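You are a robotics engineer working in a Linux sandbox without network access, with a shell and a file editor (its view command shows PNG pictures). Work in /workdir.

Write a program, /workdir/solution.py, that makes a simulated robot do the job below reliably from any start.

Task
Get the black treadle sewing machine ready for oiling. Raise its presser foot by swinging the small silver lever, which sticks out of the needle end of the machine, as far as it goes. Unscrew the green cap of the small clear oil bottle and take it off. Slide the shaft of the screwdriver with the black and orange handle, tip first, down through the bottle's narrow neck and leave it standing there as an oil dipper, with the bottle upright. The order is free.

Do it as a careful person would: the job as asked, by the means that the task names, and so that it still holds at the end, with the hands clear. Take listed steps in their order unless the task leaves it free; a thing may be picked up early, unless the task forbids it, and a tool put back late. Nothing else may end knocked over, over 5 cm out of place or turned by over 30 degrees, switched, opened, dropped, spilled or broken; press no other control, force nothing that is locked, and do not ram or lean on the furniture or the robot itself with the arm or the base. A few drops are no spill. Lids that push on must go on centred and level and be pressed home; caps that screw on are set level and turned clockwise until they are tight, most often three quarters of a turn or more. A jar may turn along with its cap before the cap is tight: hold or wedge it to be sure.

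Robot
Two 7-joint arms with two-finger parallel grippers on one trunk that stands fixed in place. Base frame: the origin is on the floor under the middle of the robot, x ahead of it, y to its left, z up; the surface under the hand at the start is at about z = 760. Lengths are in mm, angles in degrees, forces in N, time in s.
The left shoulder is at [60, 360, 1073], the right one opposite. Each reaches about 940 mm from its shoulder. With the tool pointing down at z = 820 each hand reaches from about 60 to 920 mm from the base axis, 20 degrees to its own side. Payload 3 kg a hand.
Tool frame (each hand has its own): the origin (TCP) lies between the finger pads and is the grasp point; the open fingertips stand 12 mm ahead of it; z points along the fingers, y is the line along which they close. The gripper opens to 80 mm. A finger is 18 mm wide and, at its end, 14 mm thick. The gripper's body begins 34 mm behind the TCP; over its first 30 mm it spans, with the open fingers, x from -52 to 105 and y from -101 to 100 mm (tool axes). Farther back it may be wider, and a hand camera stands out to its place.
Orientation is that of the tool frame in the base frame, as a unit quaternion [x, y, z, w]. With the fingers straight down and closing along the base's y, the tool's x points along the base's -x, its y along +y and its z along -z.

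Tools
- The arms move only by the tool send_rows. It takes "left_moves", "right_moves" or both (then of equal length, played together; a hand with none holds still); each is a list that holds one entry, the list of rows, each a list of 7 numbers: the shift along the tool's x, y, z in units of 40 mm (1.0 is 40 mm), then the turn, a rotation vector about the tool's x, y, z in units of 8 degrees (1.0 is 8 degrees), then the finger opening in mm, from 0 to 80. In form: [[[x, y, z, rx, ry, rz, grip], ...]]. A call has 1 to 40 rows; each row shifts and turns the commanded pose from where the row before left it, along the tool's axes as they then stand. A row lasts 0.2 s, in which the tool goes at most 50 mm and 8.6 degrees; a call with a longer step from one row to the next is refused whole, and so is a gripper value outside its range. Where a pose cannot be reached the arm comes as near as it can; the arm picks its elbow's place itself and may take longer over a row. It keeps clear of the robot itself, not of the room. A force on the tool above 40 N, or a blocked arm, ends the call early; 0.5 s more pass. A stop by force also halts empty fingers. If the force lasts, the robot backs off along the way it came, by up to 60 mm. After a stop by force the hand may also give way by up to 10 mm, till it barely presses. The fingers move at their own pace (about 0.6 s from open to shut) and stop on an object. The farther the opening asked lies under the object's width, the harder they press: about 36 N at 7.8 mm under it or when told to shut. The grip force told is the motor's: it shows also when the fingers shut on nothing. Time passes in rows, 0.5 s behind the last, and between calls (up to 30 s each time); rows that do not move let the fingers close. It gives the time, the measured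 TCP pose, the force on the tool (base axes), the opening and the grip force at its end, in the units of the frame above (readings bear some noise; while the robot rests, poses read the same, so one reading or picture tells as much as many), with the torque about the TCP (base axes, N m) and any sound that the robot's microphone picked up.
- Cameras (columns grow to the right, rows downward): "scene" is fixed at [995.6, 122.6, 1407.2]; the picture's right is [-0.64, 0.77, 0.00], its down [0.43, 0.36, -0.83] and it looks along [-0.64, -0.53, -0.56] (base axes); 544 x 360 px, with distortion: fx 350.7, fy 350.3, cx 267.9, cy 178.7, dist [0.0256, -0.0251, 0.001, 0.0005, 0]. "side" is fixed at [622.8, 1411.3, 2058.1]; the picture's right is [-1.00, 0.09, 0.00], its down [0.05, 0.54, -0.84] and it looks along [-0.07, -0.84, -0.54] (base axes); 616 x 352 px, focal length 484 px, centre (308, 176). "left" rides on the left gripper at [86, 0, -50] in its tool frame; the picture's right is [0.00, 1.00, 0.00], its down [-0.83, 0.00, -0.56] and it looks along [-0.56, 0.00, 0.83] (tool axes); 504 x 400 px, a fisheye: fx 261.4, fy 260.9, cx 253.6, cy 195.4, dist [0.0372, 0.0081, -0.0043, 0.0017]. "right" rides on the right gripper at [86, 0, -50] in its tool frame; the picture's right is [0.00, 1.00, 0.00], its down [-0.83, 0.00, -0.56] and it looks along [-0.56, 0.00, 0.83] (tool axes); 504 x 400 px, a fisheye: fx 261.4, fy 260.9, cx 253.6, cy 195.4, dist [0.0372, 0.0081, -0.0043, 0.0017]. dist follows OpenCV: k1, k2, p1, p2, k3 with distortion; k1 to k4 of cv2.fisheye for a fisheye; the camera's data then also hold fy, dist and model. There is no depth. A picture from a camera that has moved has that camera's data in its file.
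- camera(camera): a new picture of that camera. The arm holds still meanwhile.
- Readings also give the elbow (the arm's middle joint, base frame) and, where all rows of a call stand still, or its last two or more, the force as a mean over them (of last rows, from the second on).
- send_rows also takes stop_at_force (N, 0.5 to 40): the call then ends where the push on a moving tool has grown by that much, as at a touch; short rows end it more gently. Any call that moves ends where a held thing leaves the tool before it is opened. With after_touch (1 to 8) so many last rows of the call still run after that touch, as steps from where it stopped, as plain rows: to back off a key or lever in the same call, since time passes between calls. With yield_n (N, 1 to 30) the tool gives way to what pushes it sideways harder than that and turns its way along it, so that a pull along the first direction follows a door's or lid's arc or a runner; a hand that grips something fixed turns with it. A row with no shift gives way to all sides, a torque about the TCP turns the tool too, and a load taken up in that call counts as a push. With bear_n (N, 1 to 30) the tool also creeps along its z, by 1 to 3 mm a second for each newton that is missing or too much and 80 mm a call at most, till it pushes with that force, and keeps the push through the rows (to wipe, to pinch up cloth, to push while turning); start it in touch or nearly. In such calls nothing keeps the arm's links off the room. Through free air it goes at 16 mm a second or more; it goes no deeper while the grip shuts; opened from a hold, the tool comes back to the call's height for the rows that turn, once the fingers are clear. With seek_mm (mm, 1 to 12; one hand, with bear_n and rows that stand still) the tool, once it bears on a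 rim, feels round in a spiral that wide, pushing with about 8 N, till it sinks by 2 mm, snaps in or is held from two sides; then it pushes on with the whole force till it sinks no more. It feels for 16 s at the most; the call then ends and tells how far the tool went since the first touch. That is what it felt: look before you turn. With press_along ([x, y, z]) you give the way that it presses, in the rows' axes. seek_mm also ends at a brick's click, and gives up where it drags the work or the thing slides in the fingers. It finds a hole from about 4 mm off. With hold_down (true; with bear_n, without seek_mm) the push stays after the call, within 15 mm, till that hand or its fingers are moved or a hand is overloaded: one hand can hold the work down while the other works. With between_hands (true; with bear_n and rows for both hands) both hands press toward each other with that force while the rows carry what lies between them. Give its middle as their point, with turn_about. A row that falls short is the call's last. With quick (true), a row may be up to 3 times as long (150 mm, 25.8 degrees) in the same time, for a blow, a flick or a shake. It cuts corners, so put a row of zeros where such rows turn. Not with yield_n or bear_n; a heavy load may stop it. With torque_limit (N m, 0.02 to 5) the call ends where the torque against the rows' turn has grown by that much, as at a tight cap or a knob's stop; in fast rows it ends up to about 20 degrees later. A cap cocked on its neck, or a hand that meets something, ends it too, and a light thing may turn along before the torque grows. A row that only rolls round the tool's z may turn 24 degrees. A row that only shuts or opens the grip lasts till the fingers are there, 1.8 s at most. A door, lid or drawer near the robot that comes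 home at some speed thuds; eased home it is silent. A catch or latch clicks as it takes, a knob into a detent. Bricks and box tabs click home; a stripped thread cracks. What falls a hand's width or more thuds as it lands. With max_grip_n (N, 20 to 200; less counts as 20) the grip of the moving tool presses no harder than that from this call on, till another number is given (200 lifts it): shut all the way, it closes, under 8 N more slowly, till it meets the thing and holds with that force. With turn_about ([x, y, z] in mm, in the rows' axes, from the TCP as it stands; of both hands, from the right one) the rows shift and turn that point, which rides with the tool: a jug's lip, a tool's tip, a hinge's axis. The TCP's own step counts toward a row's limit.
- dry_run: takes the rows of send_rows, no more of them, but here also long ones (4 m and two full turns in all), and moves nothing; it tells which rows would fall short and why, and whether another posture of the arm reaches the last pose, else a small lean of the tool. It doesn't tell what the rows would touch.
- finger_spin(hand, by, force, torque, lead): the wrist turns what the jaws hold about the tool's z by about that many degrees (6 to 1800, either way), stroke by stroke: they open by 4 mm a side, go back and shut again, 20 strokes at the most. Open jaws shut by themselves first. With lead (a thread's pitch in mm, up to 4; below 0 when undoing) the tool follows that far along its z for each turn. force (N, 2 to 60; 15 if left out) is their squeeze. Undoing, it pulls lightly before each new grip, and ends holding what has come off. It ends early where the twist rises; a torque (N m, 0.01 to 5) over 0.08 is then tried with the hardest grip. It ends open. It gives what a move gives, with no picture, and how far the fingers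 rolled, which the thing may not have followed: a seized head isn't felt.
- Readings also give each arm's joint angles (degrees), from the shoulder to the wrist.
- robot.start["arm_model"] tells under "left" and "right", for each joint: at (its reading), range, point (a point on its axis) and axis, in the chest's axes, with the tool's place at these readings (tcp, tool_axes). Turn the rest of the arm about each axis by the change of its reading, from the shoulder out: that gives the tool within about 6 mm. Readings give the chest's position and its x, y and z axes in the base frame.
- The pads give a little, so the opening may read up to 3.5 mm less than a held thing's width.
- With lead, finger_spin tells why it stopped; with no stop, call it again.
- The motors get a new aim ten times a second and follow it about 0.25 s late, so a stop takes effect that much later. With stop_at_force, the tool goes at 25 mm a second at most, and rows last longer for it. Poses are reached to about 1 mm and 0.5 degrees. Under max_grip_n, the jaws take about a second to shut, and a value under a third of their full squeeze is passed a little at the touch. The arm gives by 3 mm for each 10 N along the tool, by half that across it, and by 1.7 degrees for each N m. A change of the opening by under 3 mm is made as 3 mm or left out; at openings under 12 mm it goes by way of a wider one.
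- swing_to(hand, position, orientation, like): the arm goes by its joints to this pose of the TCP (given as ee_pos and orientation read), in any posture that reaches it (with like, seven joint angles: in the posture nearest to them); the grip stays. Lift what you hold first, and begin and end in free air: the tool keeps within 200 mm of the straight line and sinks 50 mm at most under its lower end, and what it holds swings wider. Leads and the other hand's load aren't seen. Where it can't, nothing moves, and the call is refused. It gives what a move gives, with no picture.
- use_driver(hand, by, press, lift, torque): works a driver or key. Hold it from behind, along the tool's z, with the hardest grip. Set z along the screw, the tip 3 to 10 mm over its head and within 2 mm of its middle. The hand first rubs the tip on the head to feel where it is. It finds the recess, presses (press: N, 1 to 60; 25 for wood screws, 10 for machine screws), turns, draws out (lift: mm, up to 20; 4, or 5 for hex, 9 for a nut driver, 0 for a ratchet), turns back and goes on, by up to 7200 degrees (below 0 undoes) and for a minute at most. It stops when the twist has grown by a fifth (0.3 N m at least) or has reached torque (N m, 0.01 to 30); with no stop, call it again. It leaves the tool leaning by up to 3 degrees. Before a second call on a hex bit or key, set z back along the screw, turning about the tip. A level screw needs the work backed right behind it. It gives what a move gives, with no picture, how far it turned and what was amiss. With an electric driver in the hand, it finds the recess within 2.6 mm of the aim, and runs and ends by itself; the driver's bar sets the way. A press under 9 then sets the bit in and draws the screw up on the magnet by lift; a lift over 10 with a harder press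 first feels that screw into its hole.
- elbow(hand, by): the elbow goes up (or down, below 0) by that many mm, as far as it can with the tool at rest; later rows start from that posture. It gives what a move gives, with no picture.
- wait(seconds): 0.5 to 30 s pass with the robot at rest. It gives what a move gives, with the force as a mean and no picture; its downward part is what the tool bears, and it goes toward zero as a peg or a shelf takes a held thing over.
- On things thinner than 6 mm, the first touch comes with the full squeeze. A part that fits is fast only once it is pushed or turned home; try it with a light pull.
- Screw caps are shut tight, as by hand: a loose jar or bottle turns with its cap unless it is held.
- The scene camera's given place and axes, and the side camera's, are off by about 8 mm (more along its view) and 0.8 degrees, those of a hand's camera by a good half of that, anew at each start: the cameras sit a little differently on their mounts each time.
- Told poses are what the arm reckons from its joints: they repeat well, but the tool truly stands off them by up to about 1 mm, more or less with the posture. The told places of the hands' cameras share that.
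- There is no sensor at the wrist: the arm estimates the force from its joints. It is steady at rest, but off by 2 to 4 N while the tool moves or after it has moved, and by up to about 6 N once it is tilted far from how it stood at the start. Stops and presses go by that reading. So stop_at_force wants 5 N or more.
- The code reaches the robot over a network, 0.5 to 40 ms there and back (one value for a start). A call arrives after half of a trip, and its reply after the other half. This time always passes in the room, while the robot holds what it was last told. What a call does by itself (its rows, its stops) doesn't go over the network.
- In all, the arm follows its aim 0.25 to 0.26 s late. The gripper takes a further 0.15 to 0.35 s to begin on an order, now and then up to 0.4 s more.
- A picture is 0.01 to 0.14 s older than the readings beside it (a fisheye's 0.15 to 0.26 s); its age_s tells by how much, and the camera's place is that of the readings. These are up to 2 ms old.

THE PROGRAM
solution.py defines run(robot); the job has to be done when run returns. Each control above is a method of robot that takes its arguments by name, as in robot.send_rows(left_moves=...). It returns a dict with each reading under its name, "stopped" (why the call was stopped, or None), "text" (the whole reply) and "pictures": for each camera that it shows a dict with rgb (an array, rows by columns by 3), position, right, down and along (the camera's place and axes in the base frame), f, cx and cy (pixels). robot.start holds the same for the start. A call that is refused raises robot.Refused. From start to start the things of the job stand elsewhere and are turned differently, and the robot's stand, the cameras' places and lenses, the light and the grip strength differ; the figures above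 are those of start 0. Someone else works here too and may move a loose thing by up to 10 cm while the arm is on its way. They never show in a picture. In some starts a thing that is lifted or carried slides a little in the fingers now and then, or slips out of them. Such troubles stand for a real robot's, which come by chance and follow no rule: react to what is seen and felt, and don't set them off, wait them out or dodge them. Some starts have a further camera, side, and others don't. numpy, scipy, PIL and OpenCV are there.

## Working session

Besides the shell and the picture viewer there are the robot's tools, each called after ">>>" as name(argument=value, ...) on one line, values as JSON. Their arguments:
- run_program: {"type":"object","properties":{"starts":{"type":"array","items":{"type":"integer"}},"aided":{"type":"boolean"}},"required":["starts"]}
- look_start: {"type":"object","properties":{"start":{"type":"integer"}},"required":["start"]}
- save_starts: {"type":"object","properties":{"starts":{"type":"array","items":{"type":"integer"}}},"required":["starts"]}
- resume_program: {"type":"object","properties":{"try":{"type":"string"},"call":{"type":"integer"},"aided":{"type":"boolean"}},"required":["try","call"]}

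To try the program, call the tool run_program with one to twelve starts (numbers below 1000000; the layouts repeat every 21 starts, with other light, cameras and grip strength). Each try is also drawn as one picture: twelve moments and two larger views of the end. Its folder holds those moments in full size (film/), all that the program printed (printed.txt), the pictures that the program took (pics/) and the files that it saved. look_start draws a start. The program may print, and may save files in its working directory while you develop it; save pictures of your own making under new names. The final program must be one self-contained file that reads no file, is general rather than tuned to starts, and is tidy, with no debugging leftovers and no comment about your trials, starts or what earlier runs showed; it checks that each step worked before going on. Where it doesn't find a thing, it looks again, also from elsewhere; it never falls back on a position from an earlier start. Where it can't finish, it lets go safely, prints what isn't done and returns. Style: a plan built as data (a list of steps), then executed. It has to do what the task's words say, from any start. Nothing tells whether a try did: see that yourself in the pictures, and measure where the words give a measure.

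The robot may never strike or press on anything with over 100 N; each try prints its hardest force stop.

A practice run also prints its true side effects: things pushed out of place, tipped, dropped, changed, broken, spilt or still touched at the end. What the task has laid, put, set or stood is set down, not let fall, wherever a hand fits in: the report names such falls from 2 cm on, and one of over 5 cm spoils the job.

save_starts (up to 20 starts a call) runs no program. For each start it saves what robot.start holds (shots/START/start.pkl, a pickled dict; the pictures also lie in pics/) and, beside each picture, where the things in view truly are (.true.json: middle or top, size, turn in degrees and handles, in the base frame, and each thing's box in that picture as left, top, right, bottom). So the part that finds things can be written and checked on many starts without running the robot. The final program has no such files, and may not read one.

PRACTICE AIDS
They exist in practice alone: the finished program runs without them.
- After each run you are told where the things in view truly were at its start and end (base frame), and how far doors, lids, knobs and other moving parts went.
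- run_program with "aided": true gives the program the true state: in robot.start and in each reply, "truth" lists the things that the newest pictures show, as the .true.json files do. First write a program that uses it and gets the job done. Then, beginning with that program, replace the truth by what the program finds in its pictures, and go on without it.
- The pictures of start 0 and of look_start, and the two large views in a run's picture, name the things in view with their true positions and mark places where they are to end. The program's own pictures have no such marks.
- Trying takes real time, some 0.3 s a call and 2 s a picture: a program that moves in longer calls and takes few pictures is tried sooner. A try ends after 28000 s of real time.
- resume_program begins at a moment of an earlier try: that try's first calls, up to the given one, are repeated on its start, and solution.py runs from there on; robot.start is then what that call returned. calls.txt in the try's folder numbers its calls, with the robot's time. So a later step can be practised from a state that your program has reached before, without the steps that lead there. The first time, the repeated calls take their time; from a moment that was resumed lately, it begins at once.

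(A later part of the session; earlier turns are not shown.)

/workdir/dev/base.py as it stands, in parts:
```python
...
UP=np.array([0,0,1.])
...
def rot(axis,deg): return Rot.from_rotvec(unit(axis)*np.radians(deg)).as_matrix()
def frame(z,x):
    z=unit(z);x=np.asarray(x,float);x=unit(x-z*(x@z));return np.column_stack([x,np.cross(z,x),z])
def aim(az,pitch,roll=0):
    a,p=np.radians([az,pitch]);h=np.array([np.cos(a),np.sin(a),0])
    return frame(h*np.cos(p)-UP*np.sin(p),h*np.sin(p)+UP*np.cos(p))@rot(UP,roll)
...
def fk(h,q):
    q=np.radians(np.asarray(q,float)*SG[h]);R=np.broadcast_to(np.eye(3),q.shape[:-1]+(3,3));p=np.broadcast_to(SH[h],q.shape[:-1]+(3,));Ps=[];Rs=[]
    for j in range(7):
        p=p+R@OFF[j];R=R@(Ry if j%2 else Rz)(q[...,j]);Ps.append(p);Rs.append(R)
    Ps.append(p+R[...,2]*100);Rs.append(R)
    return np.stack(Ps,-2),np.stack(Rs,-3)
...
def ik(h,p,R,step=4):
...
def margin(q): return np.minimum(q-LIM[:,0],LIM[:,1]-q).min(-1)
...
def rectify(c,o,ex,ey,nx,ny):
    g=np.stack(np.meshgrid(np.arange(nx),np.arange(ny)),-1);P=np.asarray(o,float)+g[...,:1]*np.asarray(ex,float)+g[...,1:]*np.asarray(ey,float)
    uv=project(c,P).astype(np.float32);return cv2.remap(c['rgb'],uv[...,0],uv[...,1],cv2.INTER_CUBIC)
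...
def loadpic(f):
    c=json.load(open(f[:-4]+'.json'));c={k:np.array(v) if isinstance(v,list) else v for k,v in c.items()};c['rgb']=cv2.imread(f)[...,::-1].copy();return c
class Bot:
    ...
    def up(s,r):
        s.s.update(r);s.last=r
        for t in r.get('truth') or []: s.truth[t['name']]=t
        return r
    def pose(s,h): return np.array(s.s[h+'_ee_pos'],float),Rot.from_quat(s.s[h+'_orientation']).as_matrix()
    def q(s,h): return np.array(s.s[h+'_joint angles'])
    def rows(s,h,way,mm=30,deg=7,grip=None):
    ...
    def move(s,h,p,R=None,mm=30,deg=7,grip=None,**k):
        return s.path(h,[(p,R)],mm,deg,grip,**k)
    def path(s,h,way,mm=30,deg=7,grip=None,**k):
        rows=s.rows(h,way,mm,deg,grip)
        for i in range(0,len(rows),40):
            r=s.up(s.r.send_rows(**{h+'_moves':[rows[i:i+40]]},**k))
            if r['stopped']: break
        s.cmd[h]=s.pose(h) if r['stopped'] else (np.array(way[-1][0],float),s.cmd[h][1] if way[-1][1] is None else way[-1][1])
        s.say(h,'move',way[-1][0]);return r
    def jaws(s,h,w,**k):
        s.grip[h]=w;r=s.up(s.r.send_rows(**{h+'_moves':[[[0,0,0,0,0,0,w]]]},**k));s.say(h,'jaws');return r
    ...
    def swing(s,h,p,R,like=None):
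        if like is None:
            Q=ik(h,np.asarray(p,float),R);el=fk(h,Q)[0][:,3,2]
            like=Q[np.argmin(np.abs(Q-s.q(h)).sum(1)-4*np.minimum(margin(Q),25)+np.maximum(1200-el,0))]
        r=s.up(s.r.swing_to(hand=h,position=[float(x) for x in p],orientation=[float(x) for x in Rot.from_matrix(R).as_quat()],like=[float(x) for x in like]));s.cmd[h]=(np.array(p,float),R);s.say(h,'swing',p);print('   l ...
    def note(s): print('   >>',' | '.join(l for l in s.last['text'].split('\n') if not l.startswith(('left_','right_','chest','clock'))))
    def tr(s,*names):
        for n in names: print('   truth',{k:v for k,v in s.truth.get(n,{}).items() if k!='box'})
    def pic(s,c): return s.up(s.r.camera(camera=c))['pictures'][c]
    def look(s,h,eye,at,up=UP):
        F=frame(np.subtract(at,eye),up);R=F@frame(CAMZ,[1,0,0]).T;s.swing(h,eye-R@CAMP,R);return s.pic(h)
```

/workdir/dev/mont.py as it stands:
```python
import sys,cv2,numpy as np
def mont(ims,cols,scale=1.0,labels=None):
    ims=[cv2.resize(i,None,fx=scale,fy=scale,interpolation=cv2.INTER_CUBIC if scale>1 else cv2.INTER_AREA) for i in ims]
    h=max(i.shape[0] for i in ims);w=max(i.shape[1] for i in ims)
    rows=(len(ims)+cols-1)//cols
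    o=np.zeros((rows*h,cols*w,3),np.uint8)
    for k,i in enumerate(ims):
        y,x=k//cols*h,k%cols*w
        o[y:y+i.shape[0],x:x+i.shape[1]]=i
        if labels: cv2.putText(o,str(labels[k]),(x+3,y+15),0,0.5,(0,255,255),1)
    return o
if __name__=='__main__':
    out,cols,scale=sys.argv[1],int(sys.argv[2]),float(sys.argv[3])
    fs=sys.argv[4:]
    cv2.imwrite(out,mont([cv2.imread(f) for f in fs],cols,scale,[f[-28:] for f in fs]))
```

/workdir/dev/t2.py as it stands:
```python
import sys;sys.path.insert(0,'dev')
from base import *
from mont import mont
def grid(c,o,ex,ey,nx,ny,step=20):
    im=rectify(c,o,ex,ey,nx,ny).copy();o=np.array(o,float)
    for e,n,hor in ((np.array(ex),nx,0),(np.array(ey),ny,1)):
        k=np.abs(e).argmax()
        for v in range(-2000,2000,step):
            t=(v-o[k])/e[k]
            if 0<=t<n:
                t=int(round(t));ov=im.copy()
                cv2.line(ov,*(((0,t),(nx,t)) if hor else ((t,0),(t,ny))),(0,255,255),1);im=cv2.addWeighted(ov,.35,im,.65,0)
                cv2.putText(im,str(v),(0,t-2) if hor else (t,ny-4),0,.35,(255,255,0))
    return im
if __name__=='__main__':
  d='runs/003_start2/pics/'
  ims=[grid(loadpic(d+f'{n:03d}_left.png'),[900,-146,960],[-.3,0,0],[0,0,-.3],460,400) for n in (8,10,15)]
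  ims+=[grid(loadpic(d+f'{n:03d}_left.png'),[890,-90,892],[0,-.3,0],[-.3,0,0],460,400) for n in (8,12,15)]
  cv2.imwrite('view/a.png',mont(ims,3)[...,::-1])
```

>>> run_program(starts=[2], aided=true)

```text
start 2: the program ran to its end; ended at 46 s after 24 calls; force stops 0; side effects: hair oil bottle is still touched; hair oil bottle/cap is still touched; picture: runs/006_start2/film.png
truly, at the start (base frame, mm): treadle machine foot lever middle [815.0, -148.0, 885.0], turned to 0.0 degrees (shut 0.0, open 50.0); hair oil bottle middle [666.0, -186.0, 835.0], turned 40.0 degrees; cross screwdriver middle [726.0, 14.0, 775.0], turned 89.0 degrees; thread cop middle [654.0, -446.0, 921.0], turned -90.0 degrees; thread cop middle [609.0, -468.0, 921.0], turned -90.0 degrees; hair oil cap middle [666.0, -186.0, 908.0], turned 40.0 degrees; thread cop middle [650.0, -496.0, 921.0], turned -90.0 degrees; thread cop middle [610.0, -463.0, 876.0], turned -90.0 degrees; thread cop middle [658.0, -448.0, 876.0], turned -90.0 degrees; tall plastic jar middle [638.0, -470.0, 887.0], turned -90.0 degrees; thread cop middle [646.0, -498.0, 876.0], turned -90.0 degrees; thread cop middle [611.0, -459.0, 831.0], turned -90.0 degrees; thread cop middle [661.0, -452.0, 831.0], turned -90.0 degrees; thread cop middle [642.0, -498.0, 831.0], turned -90.0 degrees; treadle machine hand wheel middle [845.0, -501.0, 919.0], turned to 0.0 degrees (shut 0.0, open 360.0); treadle machine needle bar middle [830.0, -185.0, 881.0], slid to 0.0 (shut 0.0, open 28.0)
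truly, at the end (base frame, mm): treadle machine foot lever middle [815.0, -148.0, 885.0], turned to 0.0 degrees (shut 0.0, open 50.0); hair oil bottle middle [666.0, -185.0, 835.0], turned 39.0 degrees; cross screwdriver middle [726.0, 14.0, 775.0], turned 89.0 degrees; hair oil cap middle [666.0, -185.0, 957.0], turned 54.0 degrees; bobbin middle [770.0, -315.0, 771.0], turned -90.0 degrees; treadle machine needle bar middle [830.0, -185.0, 881.0], slid to 0.0 (shut 0.0, open 28.0); treadle machine presser foot middle [845.0, -185.0, 798.0], slid to 0.0 (shut 0.0, open 12.0); thread cop middle [654.0, -446.0, 921.0], turned -90.0 degrees; thread cop middle [661.0, -452.0, 831.0], turned -90.0 degrees; thread cop middle [658.0, -448.0, 876.0], turned -90.0 degrees; thread cop middle [663.0, -455.0, 786.0], turned -90.0 degrees; treadle machine stitch dial middle [802.0, -425.0, 839.0], turned to 0.0 degrees (shut 0.0, open 140.0); thread cop middle [613.0, -455.0, 786.0], turned -90.0 degrees; thread cop middle [611.0, -459.0, 831.0], turned -90.0 degrees; thread cop middle [610.0, -463.0, 876.0], turned -90.0 degrees; tall plastic jar middle [638.0, -470.0, 887.0], turned -90.0 degrees
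truly, parts that move: treadle machine foot lever turns from 0 (shut) to 50 (open) degrees: 0 at the start, 0 to 0 on the way, 0 at the end; treadle machine hand wheel turns from 0 (shut) to 360 (open) degrees: 0 at the start, 0 to 0 on the way, 0 at the end; treadle machine needle bar slides from 0 (shut) to 28 (open) mm: 0 at the start, 0 to 0 on the way, 0 at the end; treadle machine presser foot slides from 0 (shut) to 12 (open) mm: 0 at the start, 0 to 0 on the way, 0 at the end; treadle machine stitch dial turns from 0 (shut) to 140 (open) degrees: 0 at the start, 0 to 0 on the way, 0 at the end
's z of: [260.0, -110.0]
11.6 right swing [ 666. -186. 1001.] at [ 665.9 -185.6 1000.5] q [  5.  18.  12. 105.  -5.  57.  19.] F [-0.2, -0.8, -0.3] T [0.13, -0.11, 0.07] w 79.9 0.1 
   like [  5.  18.  12. 105.  -5.  57.  19.]
12.8 right move [ 666. -186.  931.] at [ 665.8 -185.9  931.4] q [  6.  24.  11. 108.  -6.  49.  20.] F [-0.7, -0.5, -0.5] T [0.17, -0.11, 0.0] w 59.9 0.1 
14.2 right move [ 666. -186.  911.] at [ 665.7 -185.7  911.4] q [  6.  25.  11. 109.  -6.  46.  20.] F [0.0, -0.4, -0.6] T [0.22, -0.1, 0.09] w 59.9 0.0 
   >> taken
25.7 right spin  at [ 666.4 -185.5  913.6] q [ -20.   32.   40.  107.  -26.   51. -147.] F [0.8, 0.1, -0.4] T [-0.06, 0.07, -0.18] w 49.4 0.0 
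   >> fingers rolled: -180.0 | strokes: 2
25.7 left hold  at [ 665.8 -185.6  819.5] q [  67.   64.  -29.   81. -159.   41.   12.] F [-3.4, -2.7, 1.0] T [-0.05, 0.11, 0.19] w 49.1 29.8 
   truth {'name': 'hair oil cap', 'centre': [666.0, -185.0, 910.0], 'size': [34.0, 34.0, 13.0], 'yaw': -140.0, 'tilt': 0, 'foot_top_z': [903.0, 917.0]}
   truth {'name': 'hair oil bottle', 'centre': [666.0, -185.0, 835.0], 'size': [52.0, 50.0, 150.0], 'yaw': 40.0, 'tilt': 0, 'foot_top_z': [760.0, 910.0]}
44.0 right spin  at [ 666.  -185.6  920.3] q [ -19.   30.   39.  108.  -25.   51. -148.] F [-0.4, 0.1, -1.0] T [-0.04, -0.09, 0.08] w 32.7 30.9 it has come off its thread and is still held
   >> fingers rolled: -180.0 | strokes: 2 | stopped: it has come off its thread and is still held
44.0 left hold  at [ 665.8 -185.6  819.5] q [  67.   64.  -29.   81. -159.   41.   12.] F [-3.3, -2.2, 1.3] T [-0.01, 0.17, 0.2] w 49.1 29.6 it has come off its thread and is still held
   truth {'name': 'hair oil cap', 'centre': [666.0, -185.0, 917.0], 'size': [34.0, 34.0, 13.0], 'yaw': 53.0, 'tilt': 0, 'foot_top_z': [910.0, 924.0]}
   truth {'name': 'hair oil bottle', 'centre': [666.0, -185.0, 835.0], 'size': [52.0, 50.0, 150.0], 'yaw': 39.0, 'tilt': 0, 'foot_top_z': [760.0, 910.0]}
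46.2 right move [ 666.  -185.6  960.3] at [ 665.7 -186.   960.3] q [ -21.   27.   41.  106.  -22.   55. -150.] F [-0.1, -0.9, -1.1] T [0.27, -0.09, 0.06] w 32.7 30.8 
   >> right joints allow a turn about the tool's z of: [280.0, -80.0]
   truth {'name': 'hair oil cap', 'centre': [666.0, -185.0, 957.0], 'size': [34.0, 34.0, 13.0], 'yaw': 54.0, 'tilt': 0, 'foot_top_z': [950.0, 964.0]}
   truth {'name': 'hair oil bottle', 'centre': [666.0, -185.0, 835.0], 'size': [52.0, 50.0, 150.0], 'yaw': 39.0, 'tilt': 0, 'foot_top_z': [760.0, 910.0]}
```

```bash
cd /workdir; head -8 runs/006_start2/printed.txt | cut -c1-200; ls runs/006_start2/pics/*.png | xargs -n1 basename | tr '\n' ' '; python3 dev/mont.py view/a.png 4 0.9 $(ls runs/006_start2/pics/*.png | sed -n '6,7p;9,12p;14,17p') runs/006_start2/film/11*
```

```text
4.6 left swing [ 576.2 -123.1  929.6] at [ 576.1 -123.4  929.9] q [  80.   36.  -36.  116. -164.   47.   10.] F [-3.9, -2.9, -0.2] T [-0.17, -0.03, 0.31] w 79.9 0.0 
   like [  81.   36.  -36.  116. -164.   47.   11.]
6.0 left move [ 576.2 -123.1  829.6] at [ 576.2 -123.7  829.4] q [  76.   49.  -31.  111. -160.   55.   14.] F [-3.0, -3.4, -1.1] T [-0.33, 0.03, 0.46] w 79.9 0.1 
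6.9 left move [ 625.2 -157.4  824.4] at [ 625.3 -157.7  824.5] q [  71.   56.  -29.   96. -160.   48.   13.] F [-3.5, -3.3, 0.9] T [-0.27, 0.05, 0.57] w 79.9 0.1 
7.9 left move [ 666. -186.  820.] at [ 665.7 -186.5  819.7] q [  67.   64.  -29.   81. -159.   41.   12.] F [-3.5, -2.6, -0.5] T [-0.38, 0.14, 0.18] w 79.9 0.1 
9.9 left jaws  at [ 665.7 -186.4  819.5] q [  67.   64.  -29.   81. -159.   41.   12.] F [-3.3, -2.6, -0.7] T [-0.4, 0.06, 0.2] w 49.1 30.0 
   >> left joints allow a turn about the tool's z of: [260.0, -110.0]
11.6 right swing [ 666. -186. 1001.] at [ 665.9 -185.6 1000.5] q [  5.  18.  12. 105.  -5.  57.  19.] F [-0.2, -0.8, -0.3] T [0.13, -0.11, 0.07] w 79.9 0.1 
000_left.png 000_right.png 000_scene.png 000_side.png 002_left.png 005_left.png 007_left.png 009_left.png 011_left.png 014_right.png 016_right.png 018_right.png 021_left.png 024_left.png 025_scene.png 027_left.png 028_right.png 
```

View /workdir/view/a.png

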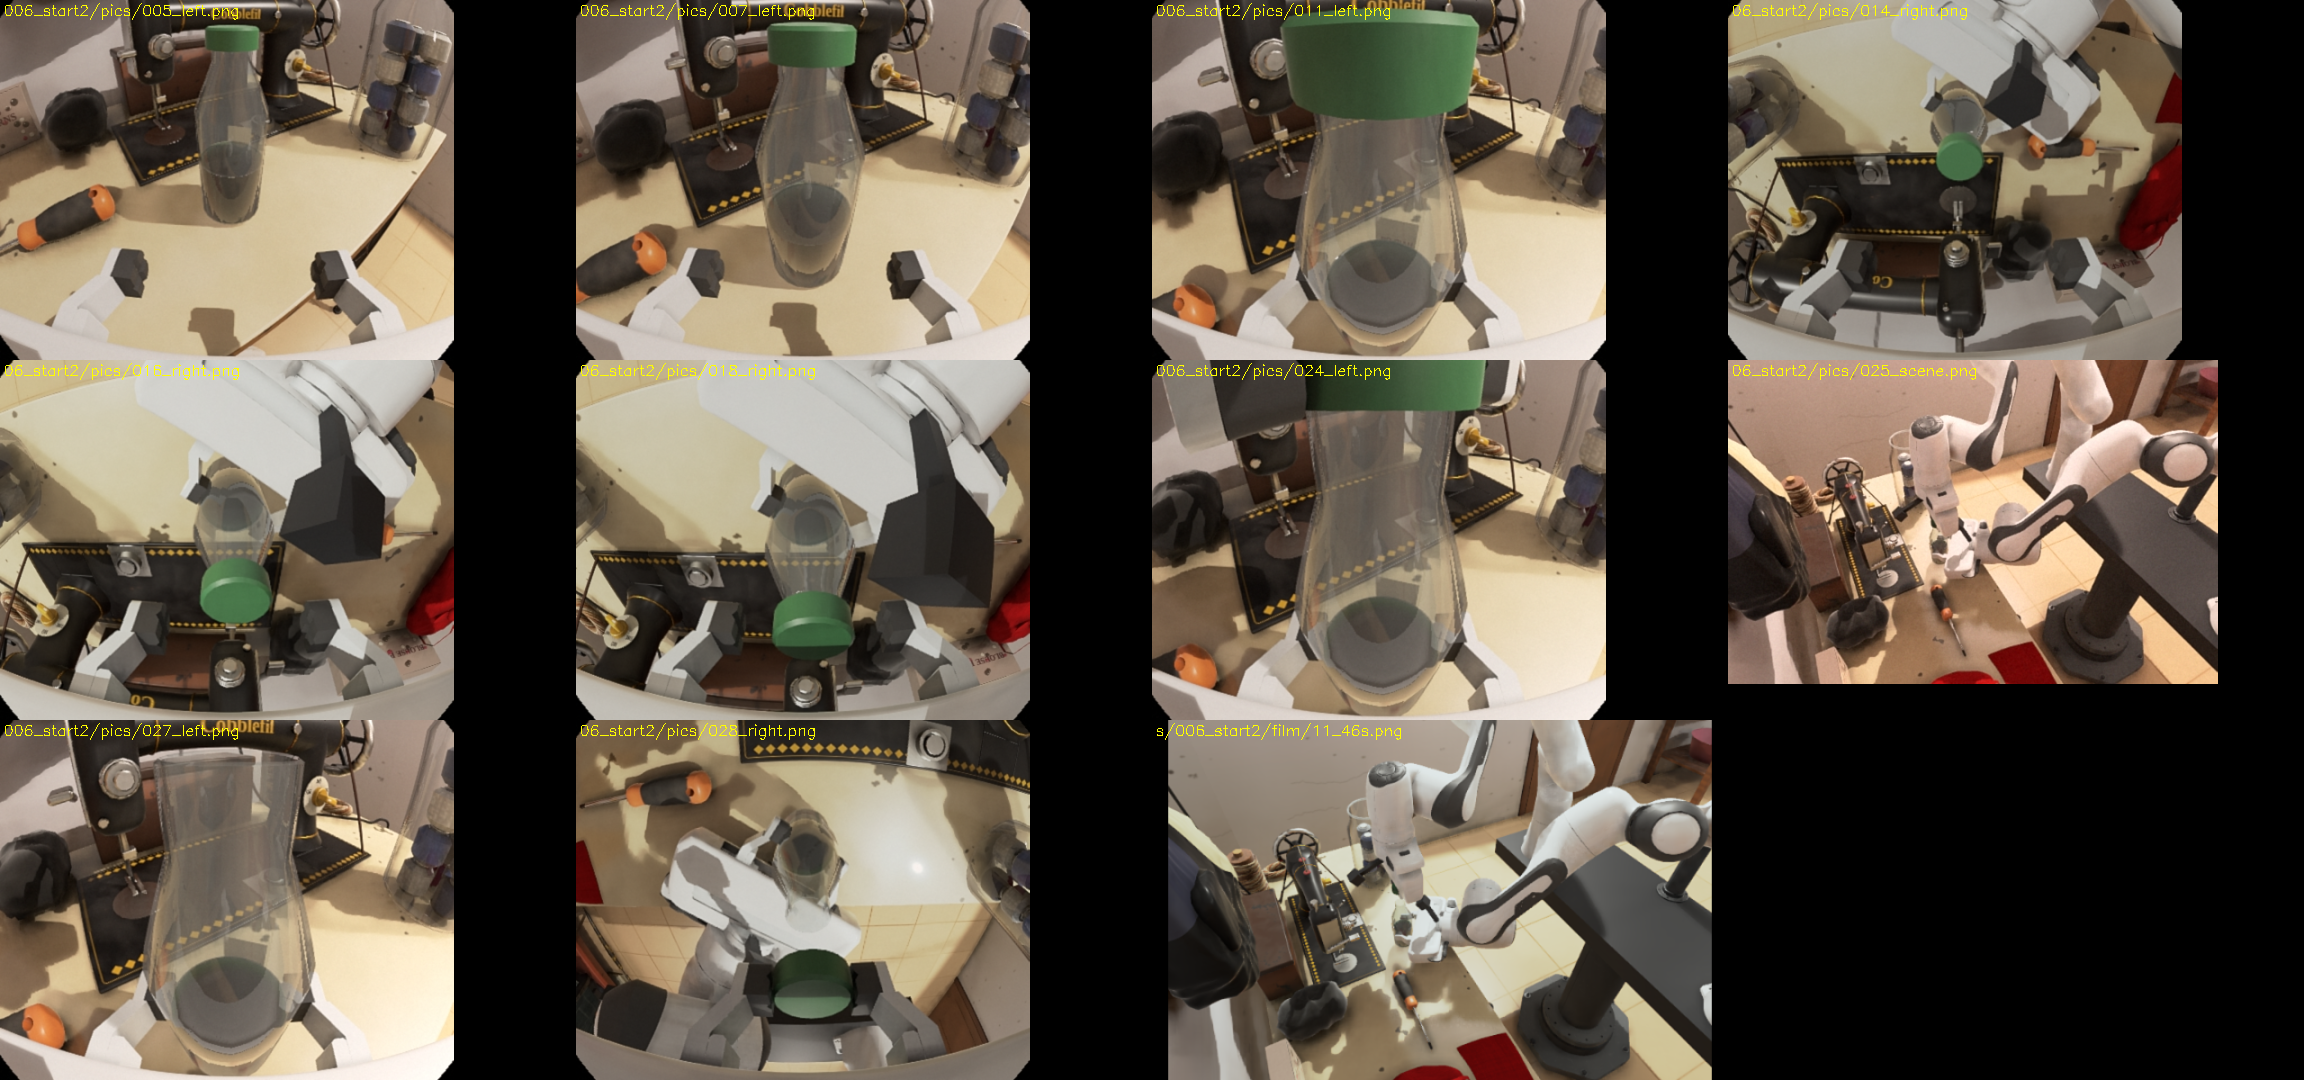

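```bash
cd /workdir; cat > dev/t3.py <<'E'
import sys;sys.path.insert(0,'dev')
from t2 import *
d='runs/006_start2/pics/'
ims=[]
e=np.array([np.sin(np.radians(-35)),-np.cos(np.radians(-35)),0])
for n in ('007_left','027_left'):
    c=loadpic(d+n+'.png');im=rectify(c,np.array([666,-186,925.])-e*40,e*.3,[0,0,-.3],267,570).copy()
    for z in range(760,925,10): cv2.line(im,(0,int((925-z)/.3)),(20,int((925-z)/.3)),(0,255,255));cv2.putText(im,str(z),(0,int((925-z)/.3)),0,.35,(255,255,0))
    for r in range(-30,31,10): cv2.line(im,(int((40+r)/.3),0),(int((40+r)/.3),570),(0,155,155))
    ims.append(im)
a=grid(loadpic('runs/003_start2/pics/005_left.png'),[756,130,775],[0,-.3,0],[-.3,0,0],760,190,10)
b=grid(loadpic(d+'014_right.png'),[756,130,775],[0,-.3,0],[-.3,0,0],760,190,10)
c=grid(loadpic(d+'002_left.png'),[756,130,775],[0,-.3,0],[-.3,0,0],760,190,10)
cv2.imwrite('view/a.png',np.hstack(ims+[np.vstack([a,b,c])])[...,::-1])
E
python3 dev/t3.py
```

```text
(no output)
```

View /workdir/view/a.png

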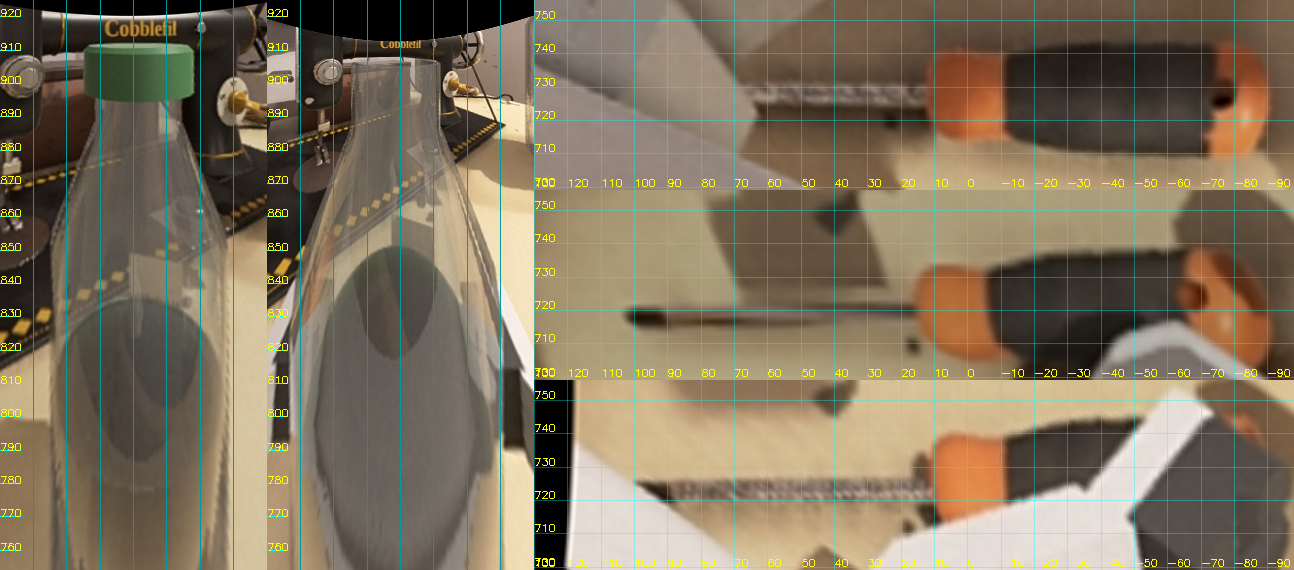

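```bash
cd /workdir; cat > dev/x1.py <<'E'
def run(robot):
    b=Bot(robot)
    b.grip={'left':0,'right':0}
    b.move('right',[620,-310,960]);b.move('right',[620,-310,790]);b.move('right',[620,-310,765],mm=5,stop_at_force=6);b.note()
    b.jaws('right',60);b.move('right',[620,-310,900]);b.pic('right');b.move('right',[500,-350,1100],grip=80)
    p,R=b.pose('left')
    B=np.array([630,-110,0.])
    b.move('left',p+[0,0,3]);b.move('left',B+[0,0,823],mm=15);b.move('left',B+[0,0,819.5]);b.jaws('left',80);b.move('left',B+[0,0,820]-R[:,2]*100);b.pic('left');b.tr('hair oil bottle','hair oil cap')
    b.move('left',B+[0,0,1050]-R[:,2]*150)
    t=np.array([np.cos(np.radians(89)),np.sin(np.radians(89)),0]);g=np.array([726,14,776.])-t*58
    tau=np.radians(20);z=np.sin(tau)*t-np.cos(tau)*UP;Rg=frame(z,t)
    b.swing('left',g-z*90+[0,0,130],Rg);b.pic('left')
    b.move('left',g-z*90);b.pic('left')
    b.move('left',g-z*40);b.pic('left')
    b.move('left',g,mm=10,stop_at_force=8);b.pic('left');b.jaws('left',0);b.pic('left');b.tr('cross screwdriver')
    b.move('left',g+[0,0,60]);b.pic('left');b.tr('cross screwdriver')
    b.move('left',g+[0,40,250]);
    Ri=aim(-50,20,180);q=B+[0,0,910+160+15]
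    b.swing('left',q+[0,60,30],Ri);b.pic('left');b.tr('cross screwdriver')
    b.look('right',B+[-130,-130,1030],B+[0,0,960])
    b.move('left',q,Ri);b.pic('left');b.pic('right');b.tr('cross screwdriver')
    b.move('left',q-[0,0,40],mm=10,stop_at_force=6);b.pic('left');b.pic('right');b.tr('cross screwdriver','hair oil bottle')
    b.move('left',q-[0,0,135],mm=8,stop_at_force=6);b.note();b.pic('left');b.pic('right');b.tr('cross screwdriver','hair oil bottle')
    b.jaws('left',80);b.pic('right');b.tr('cross screwdriver','hair oil bottle')
    b.move('left',b.pose('left')[0]-Ri[:,2]*100);b.pic('right');b.pic('left');b.tr('cross screwdriver','hair oil bottle')
    b.up(robot.wait(seconds=5));b.pic('right');b.tr('cross screwdriver','hair oil bottle')
E
cat dev/base.py dev/x1.py > solution.py
```

```text
(no output)
```

>>> resume_program(try="006_start2", call=24, aided=true)

```text
start 2: the program crashed; ended at 63 s after 14 calls; force stops 0; side effects: hair oil bottle was pushed out of place; picture: runs/007_start2/film.png
truly, at the start (base frame, mm): treadle machine foot lever middle [815.0, -148.0, 885.0], turned to 0.0 degrees (shut 0.0, open 50.0); hair oil bottle middle [666.0, -186.0, 835.0], turned 40.0 degrees; cross screwdriver middle [726.0, 14.0, 775.0], turned 89.0 degrees; thread cop middle [654.0, -446.0, 921.0], turned -90.0 degrees; thread cop middle [609.0, -468.0, 921.0], turned -90.0 degrees; hair oil cap middle [666.0, -186.0, 908.0], turned 40.0 degrees; thread cop middle [650.0, -496.0, 921.0], turned -90.0 degrees; thread cop middle [610.0, -463.0, 876.0], turned -90.0 degrees; thread cop middle [658.0, -448.0, 876.0], turned -90.0 degrees; tall plastic jar middle [638.0, -470.0, 887.0], turned -90.0 degrees; thread cop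 middle [646.0, -498.0, 876.0], turned -90.0 degrees; thread cop middle [611.0, -459.0, 831.0], turned -90.0 degrees; thread cop middle [661.0, -452.0, 831.0], turned -90.0 degrees; thread cop middle [642.0, -498.0, 831.0], turned -90.0 degrees; treadle machine hand wheel middle [845.0, -501.0, 919.0], turned to 0.0 degrees (shut 0.0, open 360.0); treadle machine needle bar middle [830.0, -185.0, 881.0], slid to 0.0 (shut 0.0, open 28.0)
truly, at the end (base frame, mm): treadle machine foot lever middle [815.0, -148.0, 885.0], turned to 0.0 degrees (shut 0.0, open 50.0); hair oil bottle middle [636.0, -113.0, 835.0], turned 34.0 degrees; cross screwdriver middle [726.0, 14.0, 775.0], turned 89.0 degrees; thread cop middle [611.0, -473.0, 921.0], turned -91.0 degrees; thread cop middle [657.0, -452.0, 921.0], turned -91.0 degrees; thread cop middle [612.0, -468.0, 876.0], turned -91.0 degrees; thread cop middle [652.0, -502.0, 921.0], turned -92.0 degrees; thread cop middle [660.0, -455.0, 876.0], turned -91.0 degrees; tall plastic jar middle [640.0, -477.0, 887.0], turned -92.0 degrees; thread cop middle [648.0, -503.0, 876.0], turned -92.0 degrees; thread cop middle [613.0, -464.0, 831.0], turned -91.0 degrees; hair oil cap middle [632.0, -312.0, 767.0], turned 50.0 degrees; thread cop middle [663.0, -458.0, 831.0], turned -91.0 degrees; treadle machine needle bar middle [830.0, -185.0, 881.0], slid to 0.0 (shut 0.0, open 28.0); thread cop middle [643.0, -504.0, 831.0], turned -92.0 degrees; thread cop middle [615.0, -460.0, 786.0], turned -91.0 degrees
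truly, parts that move: treadle machine foot lever turns from 0 (shut) to 50 (open) degrees: 0 at the start, 0 to 0 on the way, 0 at the end; treadle machine hand wheel turns from 0 (shut) to 360 (open) degrees: 0 at the start, 0 to 0 on the way, 0 at the end; treadle machine needle bar slides from 0 (shut) to 28 (open) mm: 0 at the start, 0 to 0 on the way, 0 at the end; treadle machine presser foot slides from 0 (shut) to 12 (open) mm: 0 at the start, 0 to 0 on the way, 0 at the end; treadle machine stitch dial turns from 0 (shut) to 140 (open) degrees: 0 at the start, 0 to 0 on the way, 0 at the end
 
55.5 right move [ 500. -350. 1100.] at [ 500.  -344.3 1101.5] q [ -38.  -25.   36.  135.   16.   66. -191.] F [0.4, -0.4, -0.4] T [0.07, 0.18, -0.05] w 79.9 0.0 
56.4 left move [ 665.7 -185.1  822.2] at [ 665.3 -184.9  820.9] q [  67.   63.  -29.   82. -160.   41.   12.] F [-3.8, -2.1, -2.0] T [-0.17, 0.06, 0.23] w 49.1 28.7 
58.1 left move [ 630. -110.  823.] at [ 630.  -109.   822.9] q [  74.   55.  -34.  104. -164.   52.   19.] F [-5.4, -3.2, -2.5] T [-0.25, -0.06, 0.59] w 49.7 31.8 
58.8 left move [ 630.  -110.   819.5] at [ 630.7 -110.1  822.4] q [  73.   56.  -34.  104. -164.   53.   19.] F [-5.6, -3.3, 5.0] T [-0.24, -0.14, 0.55] w 49.4 30.5 
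60.4 left jaws  at [ 630.7 -110.1  822.4] q [  73.   56.  -34.  104. -164.   53.   19.] F [-5.3, -3.5, -1.3] T [-0.3, -0.07, 0.6] w 79.9 0.1 
61.7 left move [548.4 -52.8 828.8] at [548.5 -52.  827.6] q [  82.   45.  -36.  126. -163.   63.   19.] F [-2.5, -4.7, -2.4] T [-0.26, -0.16, 0.59] w 79.9 0.0 
   truth {'name': 'hair oil bottle', 'centre': [636.0, -113.0, 835.0], 'size': [52.0, 50.0, 150.0], 'yaw': 34.0, 'tilt': 0, 'foot_top_z': [760.0, 910.0]}
   truth {'name': 'hair oil cap', 'centre': [632.0, -312.0, 767.0], 'size': [34.0, 34.0, 13.0], 'yaw': 50.0, 'tilt': 0, 'foot_top_z': [760.0, 773.0]}
63.4 left move [ 507.6  -24.3 1063.3] at [528.8 -39.4 934.3] q [ 122.   69.  -73.  132. -164.   45.   57.] F [-3.1, -2.1, -0.3] T [-0.29, 0.1, 0.18] w 79.9 0.1 
Traceback (most recent call last):
  File "solution.py", line 138, in run
    b.swing('left',g-z*90+[0,0,130],Rg);b.pic('left')
    ~~~~~~~^^^^^^^^^^^^^^^^^^^^^^^^^^^^
  File "solution.py", line 119, in swing
    like=Q[np.argmin(np.abs(Q-s.q(h)).sum(1)-4*np.minimum(margin(Q),25)+np.maximum(1200-el,0))]
           ~~~~~~~~~^^^^^^^^^^^^^^^^^^^^^^^^^^^^^^^^^^^^^^^^^^^^^^^^^^^^^^^^^^^^^^^^^^^^^^^^^^
ValueError: attempt to get argmin of an empty sequence
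```

```bash
cd /workdir; head -7 runs/007_start2/printed.txt | cut -c1-260; python3 dev/mont.py view/a.png 3 0.8 runs/007_start2/pics/*right.png runs/007_start2/film/{04,07}*; ls runs/007_start2/film runs/007_start2/pics
```

```text
47.9 right move [ 620. -310.  960.] at [ 620.6 -310.1  960. ] q [ -36.   14.   42.  122.  -13.   48. -166.] F [-0.1, 0.2, -0.5] T [0.09, -0.06, 0.12] w 32.1 38.0 
49.6 right move [ 620. -310.  790.] at [ 621.7 -310.4  790.8] q [ -26.   35.   29.  122.  -32.   31. -153.] F [0.6, -2.9, 3.9] T [0.75, 0.1, -0.07] w 32.1 37.9 
50.6 right move [ 620. -310.  765.] at [ 621.1 -310.7  789.3] q [ -26.   35.   29.  122.  -32.   30. -153.] F [-0.6, -1.7, -0.8] T [0.18, 0.01, -0.11] w 32.1 38.4 stopped in row 2 (right hand): the force on the tool changed by as much as was asked (hand on the
   >> right joints allow a turn about the tool's z of: [330.0, -70.0] | stopped in row 2 (right hand): the force on the tool changed by as much as was asked (hand on the other arm); the commanded pose now lies on the row's line, as far along as the tool got
52.0 right jaws  at [ 620.9 -310.4  790.6] q [ -26.   35.   29.  122.  -32.   31. -153.] F [0.8, -3.5, 0.6] T [0.44, 0.05, -0.24] w 60.2 0.1 
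53.3 right move [ 620. -310.  900.] at [ 619.2 -307.   901.3] q [ -33.   21.   39.  124.  -20.   41. -161.] F [-0.8, -1.4, -1.1] T [0.01, -0.2, 0.03] w 60.2 0.0 
55.5 right move [ 500. -350. 1100.] at [ 500.  -344.3 1101.5] q [ -38.  -25.   36.  135.   16.   66. -191.] F [0.4, -0.4, -0.4] T [0.07, 0.18, -0.05] w 79.9 0.0 
runs/007_start2/film:
00_0s.png
01_6s.png
02_6s.png
03_12s.png
04_26s.png
05_44s.png
06_44s.png
07_50s.png
08_55s.png
09_62s.png
10_62s.png
11_63s.png

runs/007_start2/pics:
029_right.json
029_right.png
036_right.json
036_right.png
045_left.json
045_left.png
```

View /workdir/view/a.png

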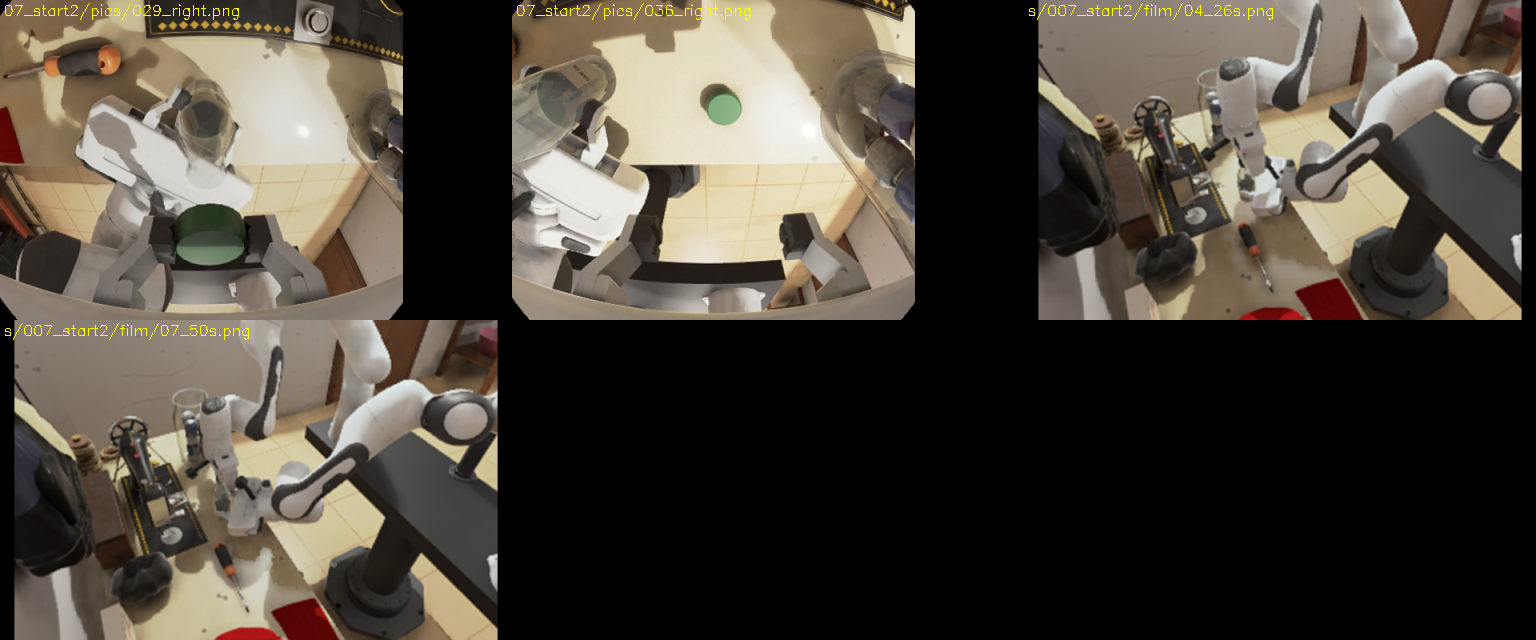

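```bash
cd /workdir; cat > dev/x1.py <<'E'
def run(robot):
    b=Bot(robot);b.say=lambda *a:None
    rng=np.random.default_rng(1);log=[];sw=[]
    for h,o in (('left','right'),('right','left')):
        sg=1 if h=='left' else -1
        b.swing(o,np.array([250,-sg*450,1350.]),aim(0,90)@rot(UP,180))
        n=0
        while n<14:
            p=np.array([rng.uniform(400,650),sg*rng.uniform(0,400),rng.uniform(1150,1300)]);R=aim(rng.uniform(-70,70),rng.uniform(0,90),rng.choice([0,180,90,-90]))
            Q=ik(h,p,R);Q=Q[(margin(Q)>8)&(fk(h,Q)[0][:,3,2]>1150)&(abs(Q[:,0])<100)] if len(Q) else Q
            if not len(Q): continue
            like=Q[rng.integers(len(Q))];q0=b.q(h);t0=b.s['clock']
            try: b.swing(h,p,R,like)
            except robot.Refused as e: print('refused',e);continue
            sw.append((h,q0,like,b.q(h),b.s['clock']-t0));n+=1
            for k in range(3):
                p0,R0=b.cmd[h];q0=b.q(h)
                p1=p0+rng.normal(size=3)*[50,50,30]*(n%3>0);R1=R0@Rot.from_rotvec(rng.normal(size=3)*.3*(n%3!=1)).as_matrix();mm=rng.choice([8,30])
                if n<3 and k==0: print(robot.dry_run(**{h+'_moves':[b.rows(h,[(p1+[400*(n-1),0,0],R1)])]}))
                b.move(h,p1,R1,mm=mm);log.append((h,q0,p1,R1,b.q(h),b.pose(h),mm))
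                if np.linalg.norm(b.pose(h)[0]-p1)>3: break
    pickle.dump((log,sw),open('ctl.pkl','wb'))
E
cat dev/base.py dev/x1.py | sed "s/;print('   like',np.round(like))//" > solution.py
```

```text
(no output)
```

>>> run_program(starts=[2])

```text
start 2: the program ran to its end; ended at 277 s after 118 calls; force stops 0; side effects: none; picture: runs/008_start2/film.png
truly, at the start (base frame, mm): treadle machine foot lever middle [815.0, -148.0, 885.0], turned to 0.0 degrees (shut 0.0, open 50.0); hair oil bottle middle [666.0, -186.0, 835.0], turned 40.0 degrees; cross screwdriver middle [726.0, 14.0, 775.0], turned 89.0 degrees; thread cop middle [654.0, -446.0, 921.0], turned -90.0 degrees; thread cop middle [609.0, -468.0, 921.0], turned -90.0 degrees; hair oil cap middle [666.0, -186.0, 908.0], turned 40.0 degrees; thread cop middle [650.0, -496.0, 921.0], turned -90.0 degrees; thread cop middle [610.0, -463.0, 876.0], turned -90.0 degrees; thread cop middle [658.0, -448.0, 876.0], turned -90.0 degrees; tall plastic jar middle [638.0, -470.0, 887.0], turned -90.0 degrees; thread cop middle [646.0, -498.0, 876.0], turned -90.0 degrees; thread cop middle [611.0, -459.0, 831.0], turned -90.0 degrees; thread cop middle [661.0, -452.0, 831.0], turned -90.0 degrees; thread cop middle [642.0, -498.0, 831.0], turned -90.0 degrees; treadle machine hand wheel middle [845.0, -501.0, 919.0], turned to 0.0 degrees (shut 0.0, open 360.0); treadle machine needle bar middle [830.0, -185.0, 881.0], slid to 0.0 (shut 0.0, open 28.0)
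truly, at the end (base frame, mm): treadle machine foot lever middle [815.0, -148.0, 885.0], turned to 0.0 degrees (shut 0.0, open 50.0); hair oil bottle middle [666.0, -186.0, 835.0], turned 40.0 degrees; cross screwdriver middle [726.0, 14.0, 775.0], turned 89.0 degrees; hair oil cap middle [666.0, -186.0, 908.0], turned 40.0 degrees; thread cop middle [609.0, -468.0, 921.0], turned -90.0 degrees; thread cop middle [654.0, -446.0, 921.0], turned -90.0 degrees
truly, parts that move: treadle machine foot lever turns from 0 (shut) to 50 (open) degrees: 0 at the start, 0 to 0 on the way, 0 at the end; treadle machine hand wheel turns from 0 (shut) to 360 (open) degrees: 0 at the start, 0 to 0 on the way, 0 at the end; treadle machine needle bar slides from 0 (shut) to 28 (open) mm: 0 at the start, 0 to 0 on the way, 0 at the end; treadle machine stitch dial turns from 0 (shut) to 140 (open) degrees: 0 at the start, 0 to 0 on the way, 0 at the end; heater wall switch turns from 0 (shut) to 18 (open) degrees: 0 at the start, 0 to 0 on the way, 0 at the end
{'stopped': None, 'text': 'every row is in reach', 'every row is in reach': '', 'pictures': {}}
{'stopped': None, 'text': 'left hand would fall short: row 10, 11, 12 (row 10: the arm is stretched; short by 26.0 mm and 1.0 degrees; no clear posture reaches the last pose from here)', 'left hand would fall short': 'row 10, 11, 12 (row 10: the arm is stretched; short by 26.0 mm and 1.0 degrees; no clear posture reaches the last pose from here)', 'pictures': {}}
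{'stopped': None, 'text': 'every row is in reach', 'every row is in reach': '', 'pictures': {}}
{'stopped': None, 'text': 'right hand would fall short: row 14 (row 14: the arm is stretched; short by 12.0 mm and 0.0 degrees; no clear posture reaches the last pose from here; it does with the tool turned by [9.0, -24.0, 16.0] degrees about the base axes)', 'right hand would fall short': 'row 14 (row 14: the arm is stretched; short by 12.0 mm and 0.0 degrees; no clear posture reaches the last pose from here; it does with the tool turned by [9.0, -24.0, 16.0] degrees about the base axes)', 'pictures': {}}
```

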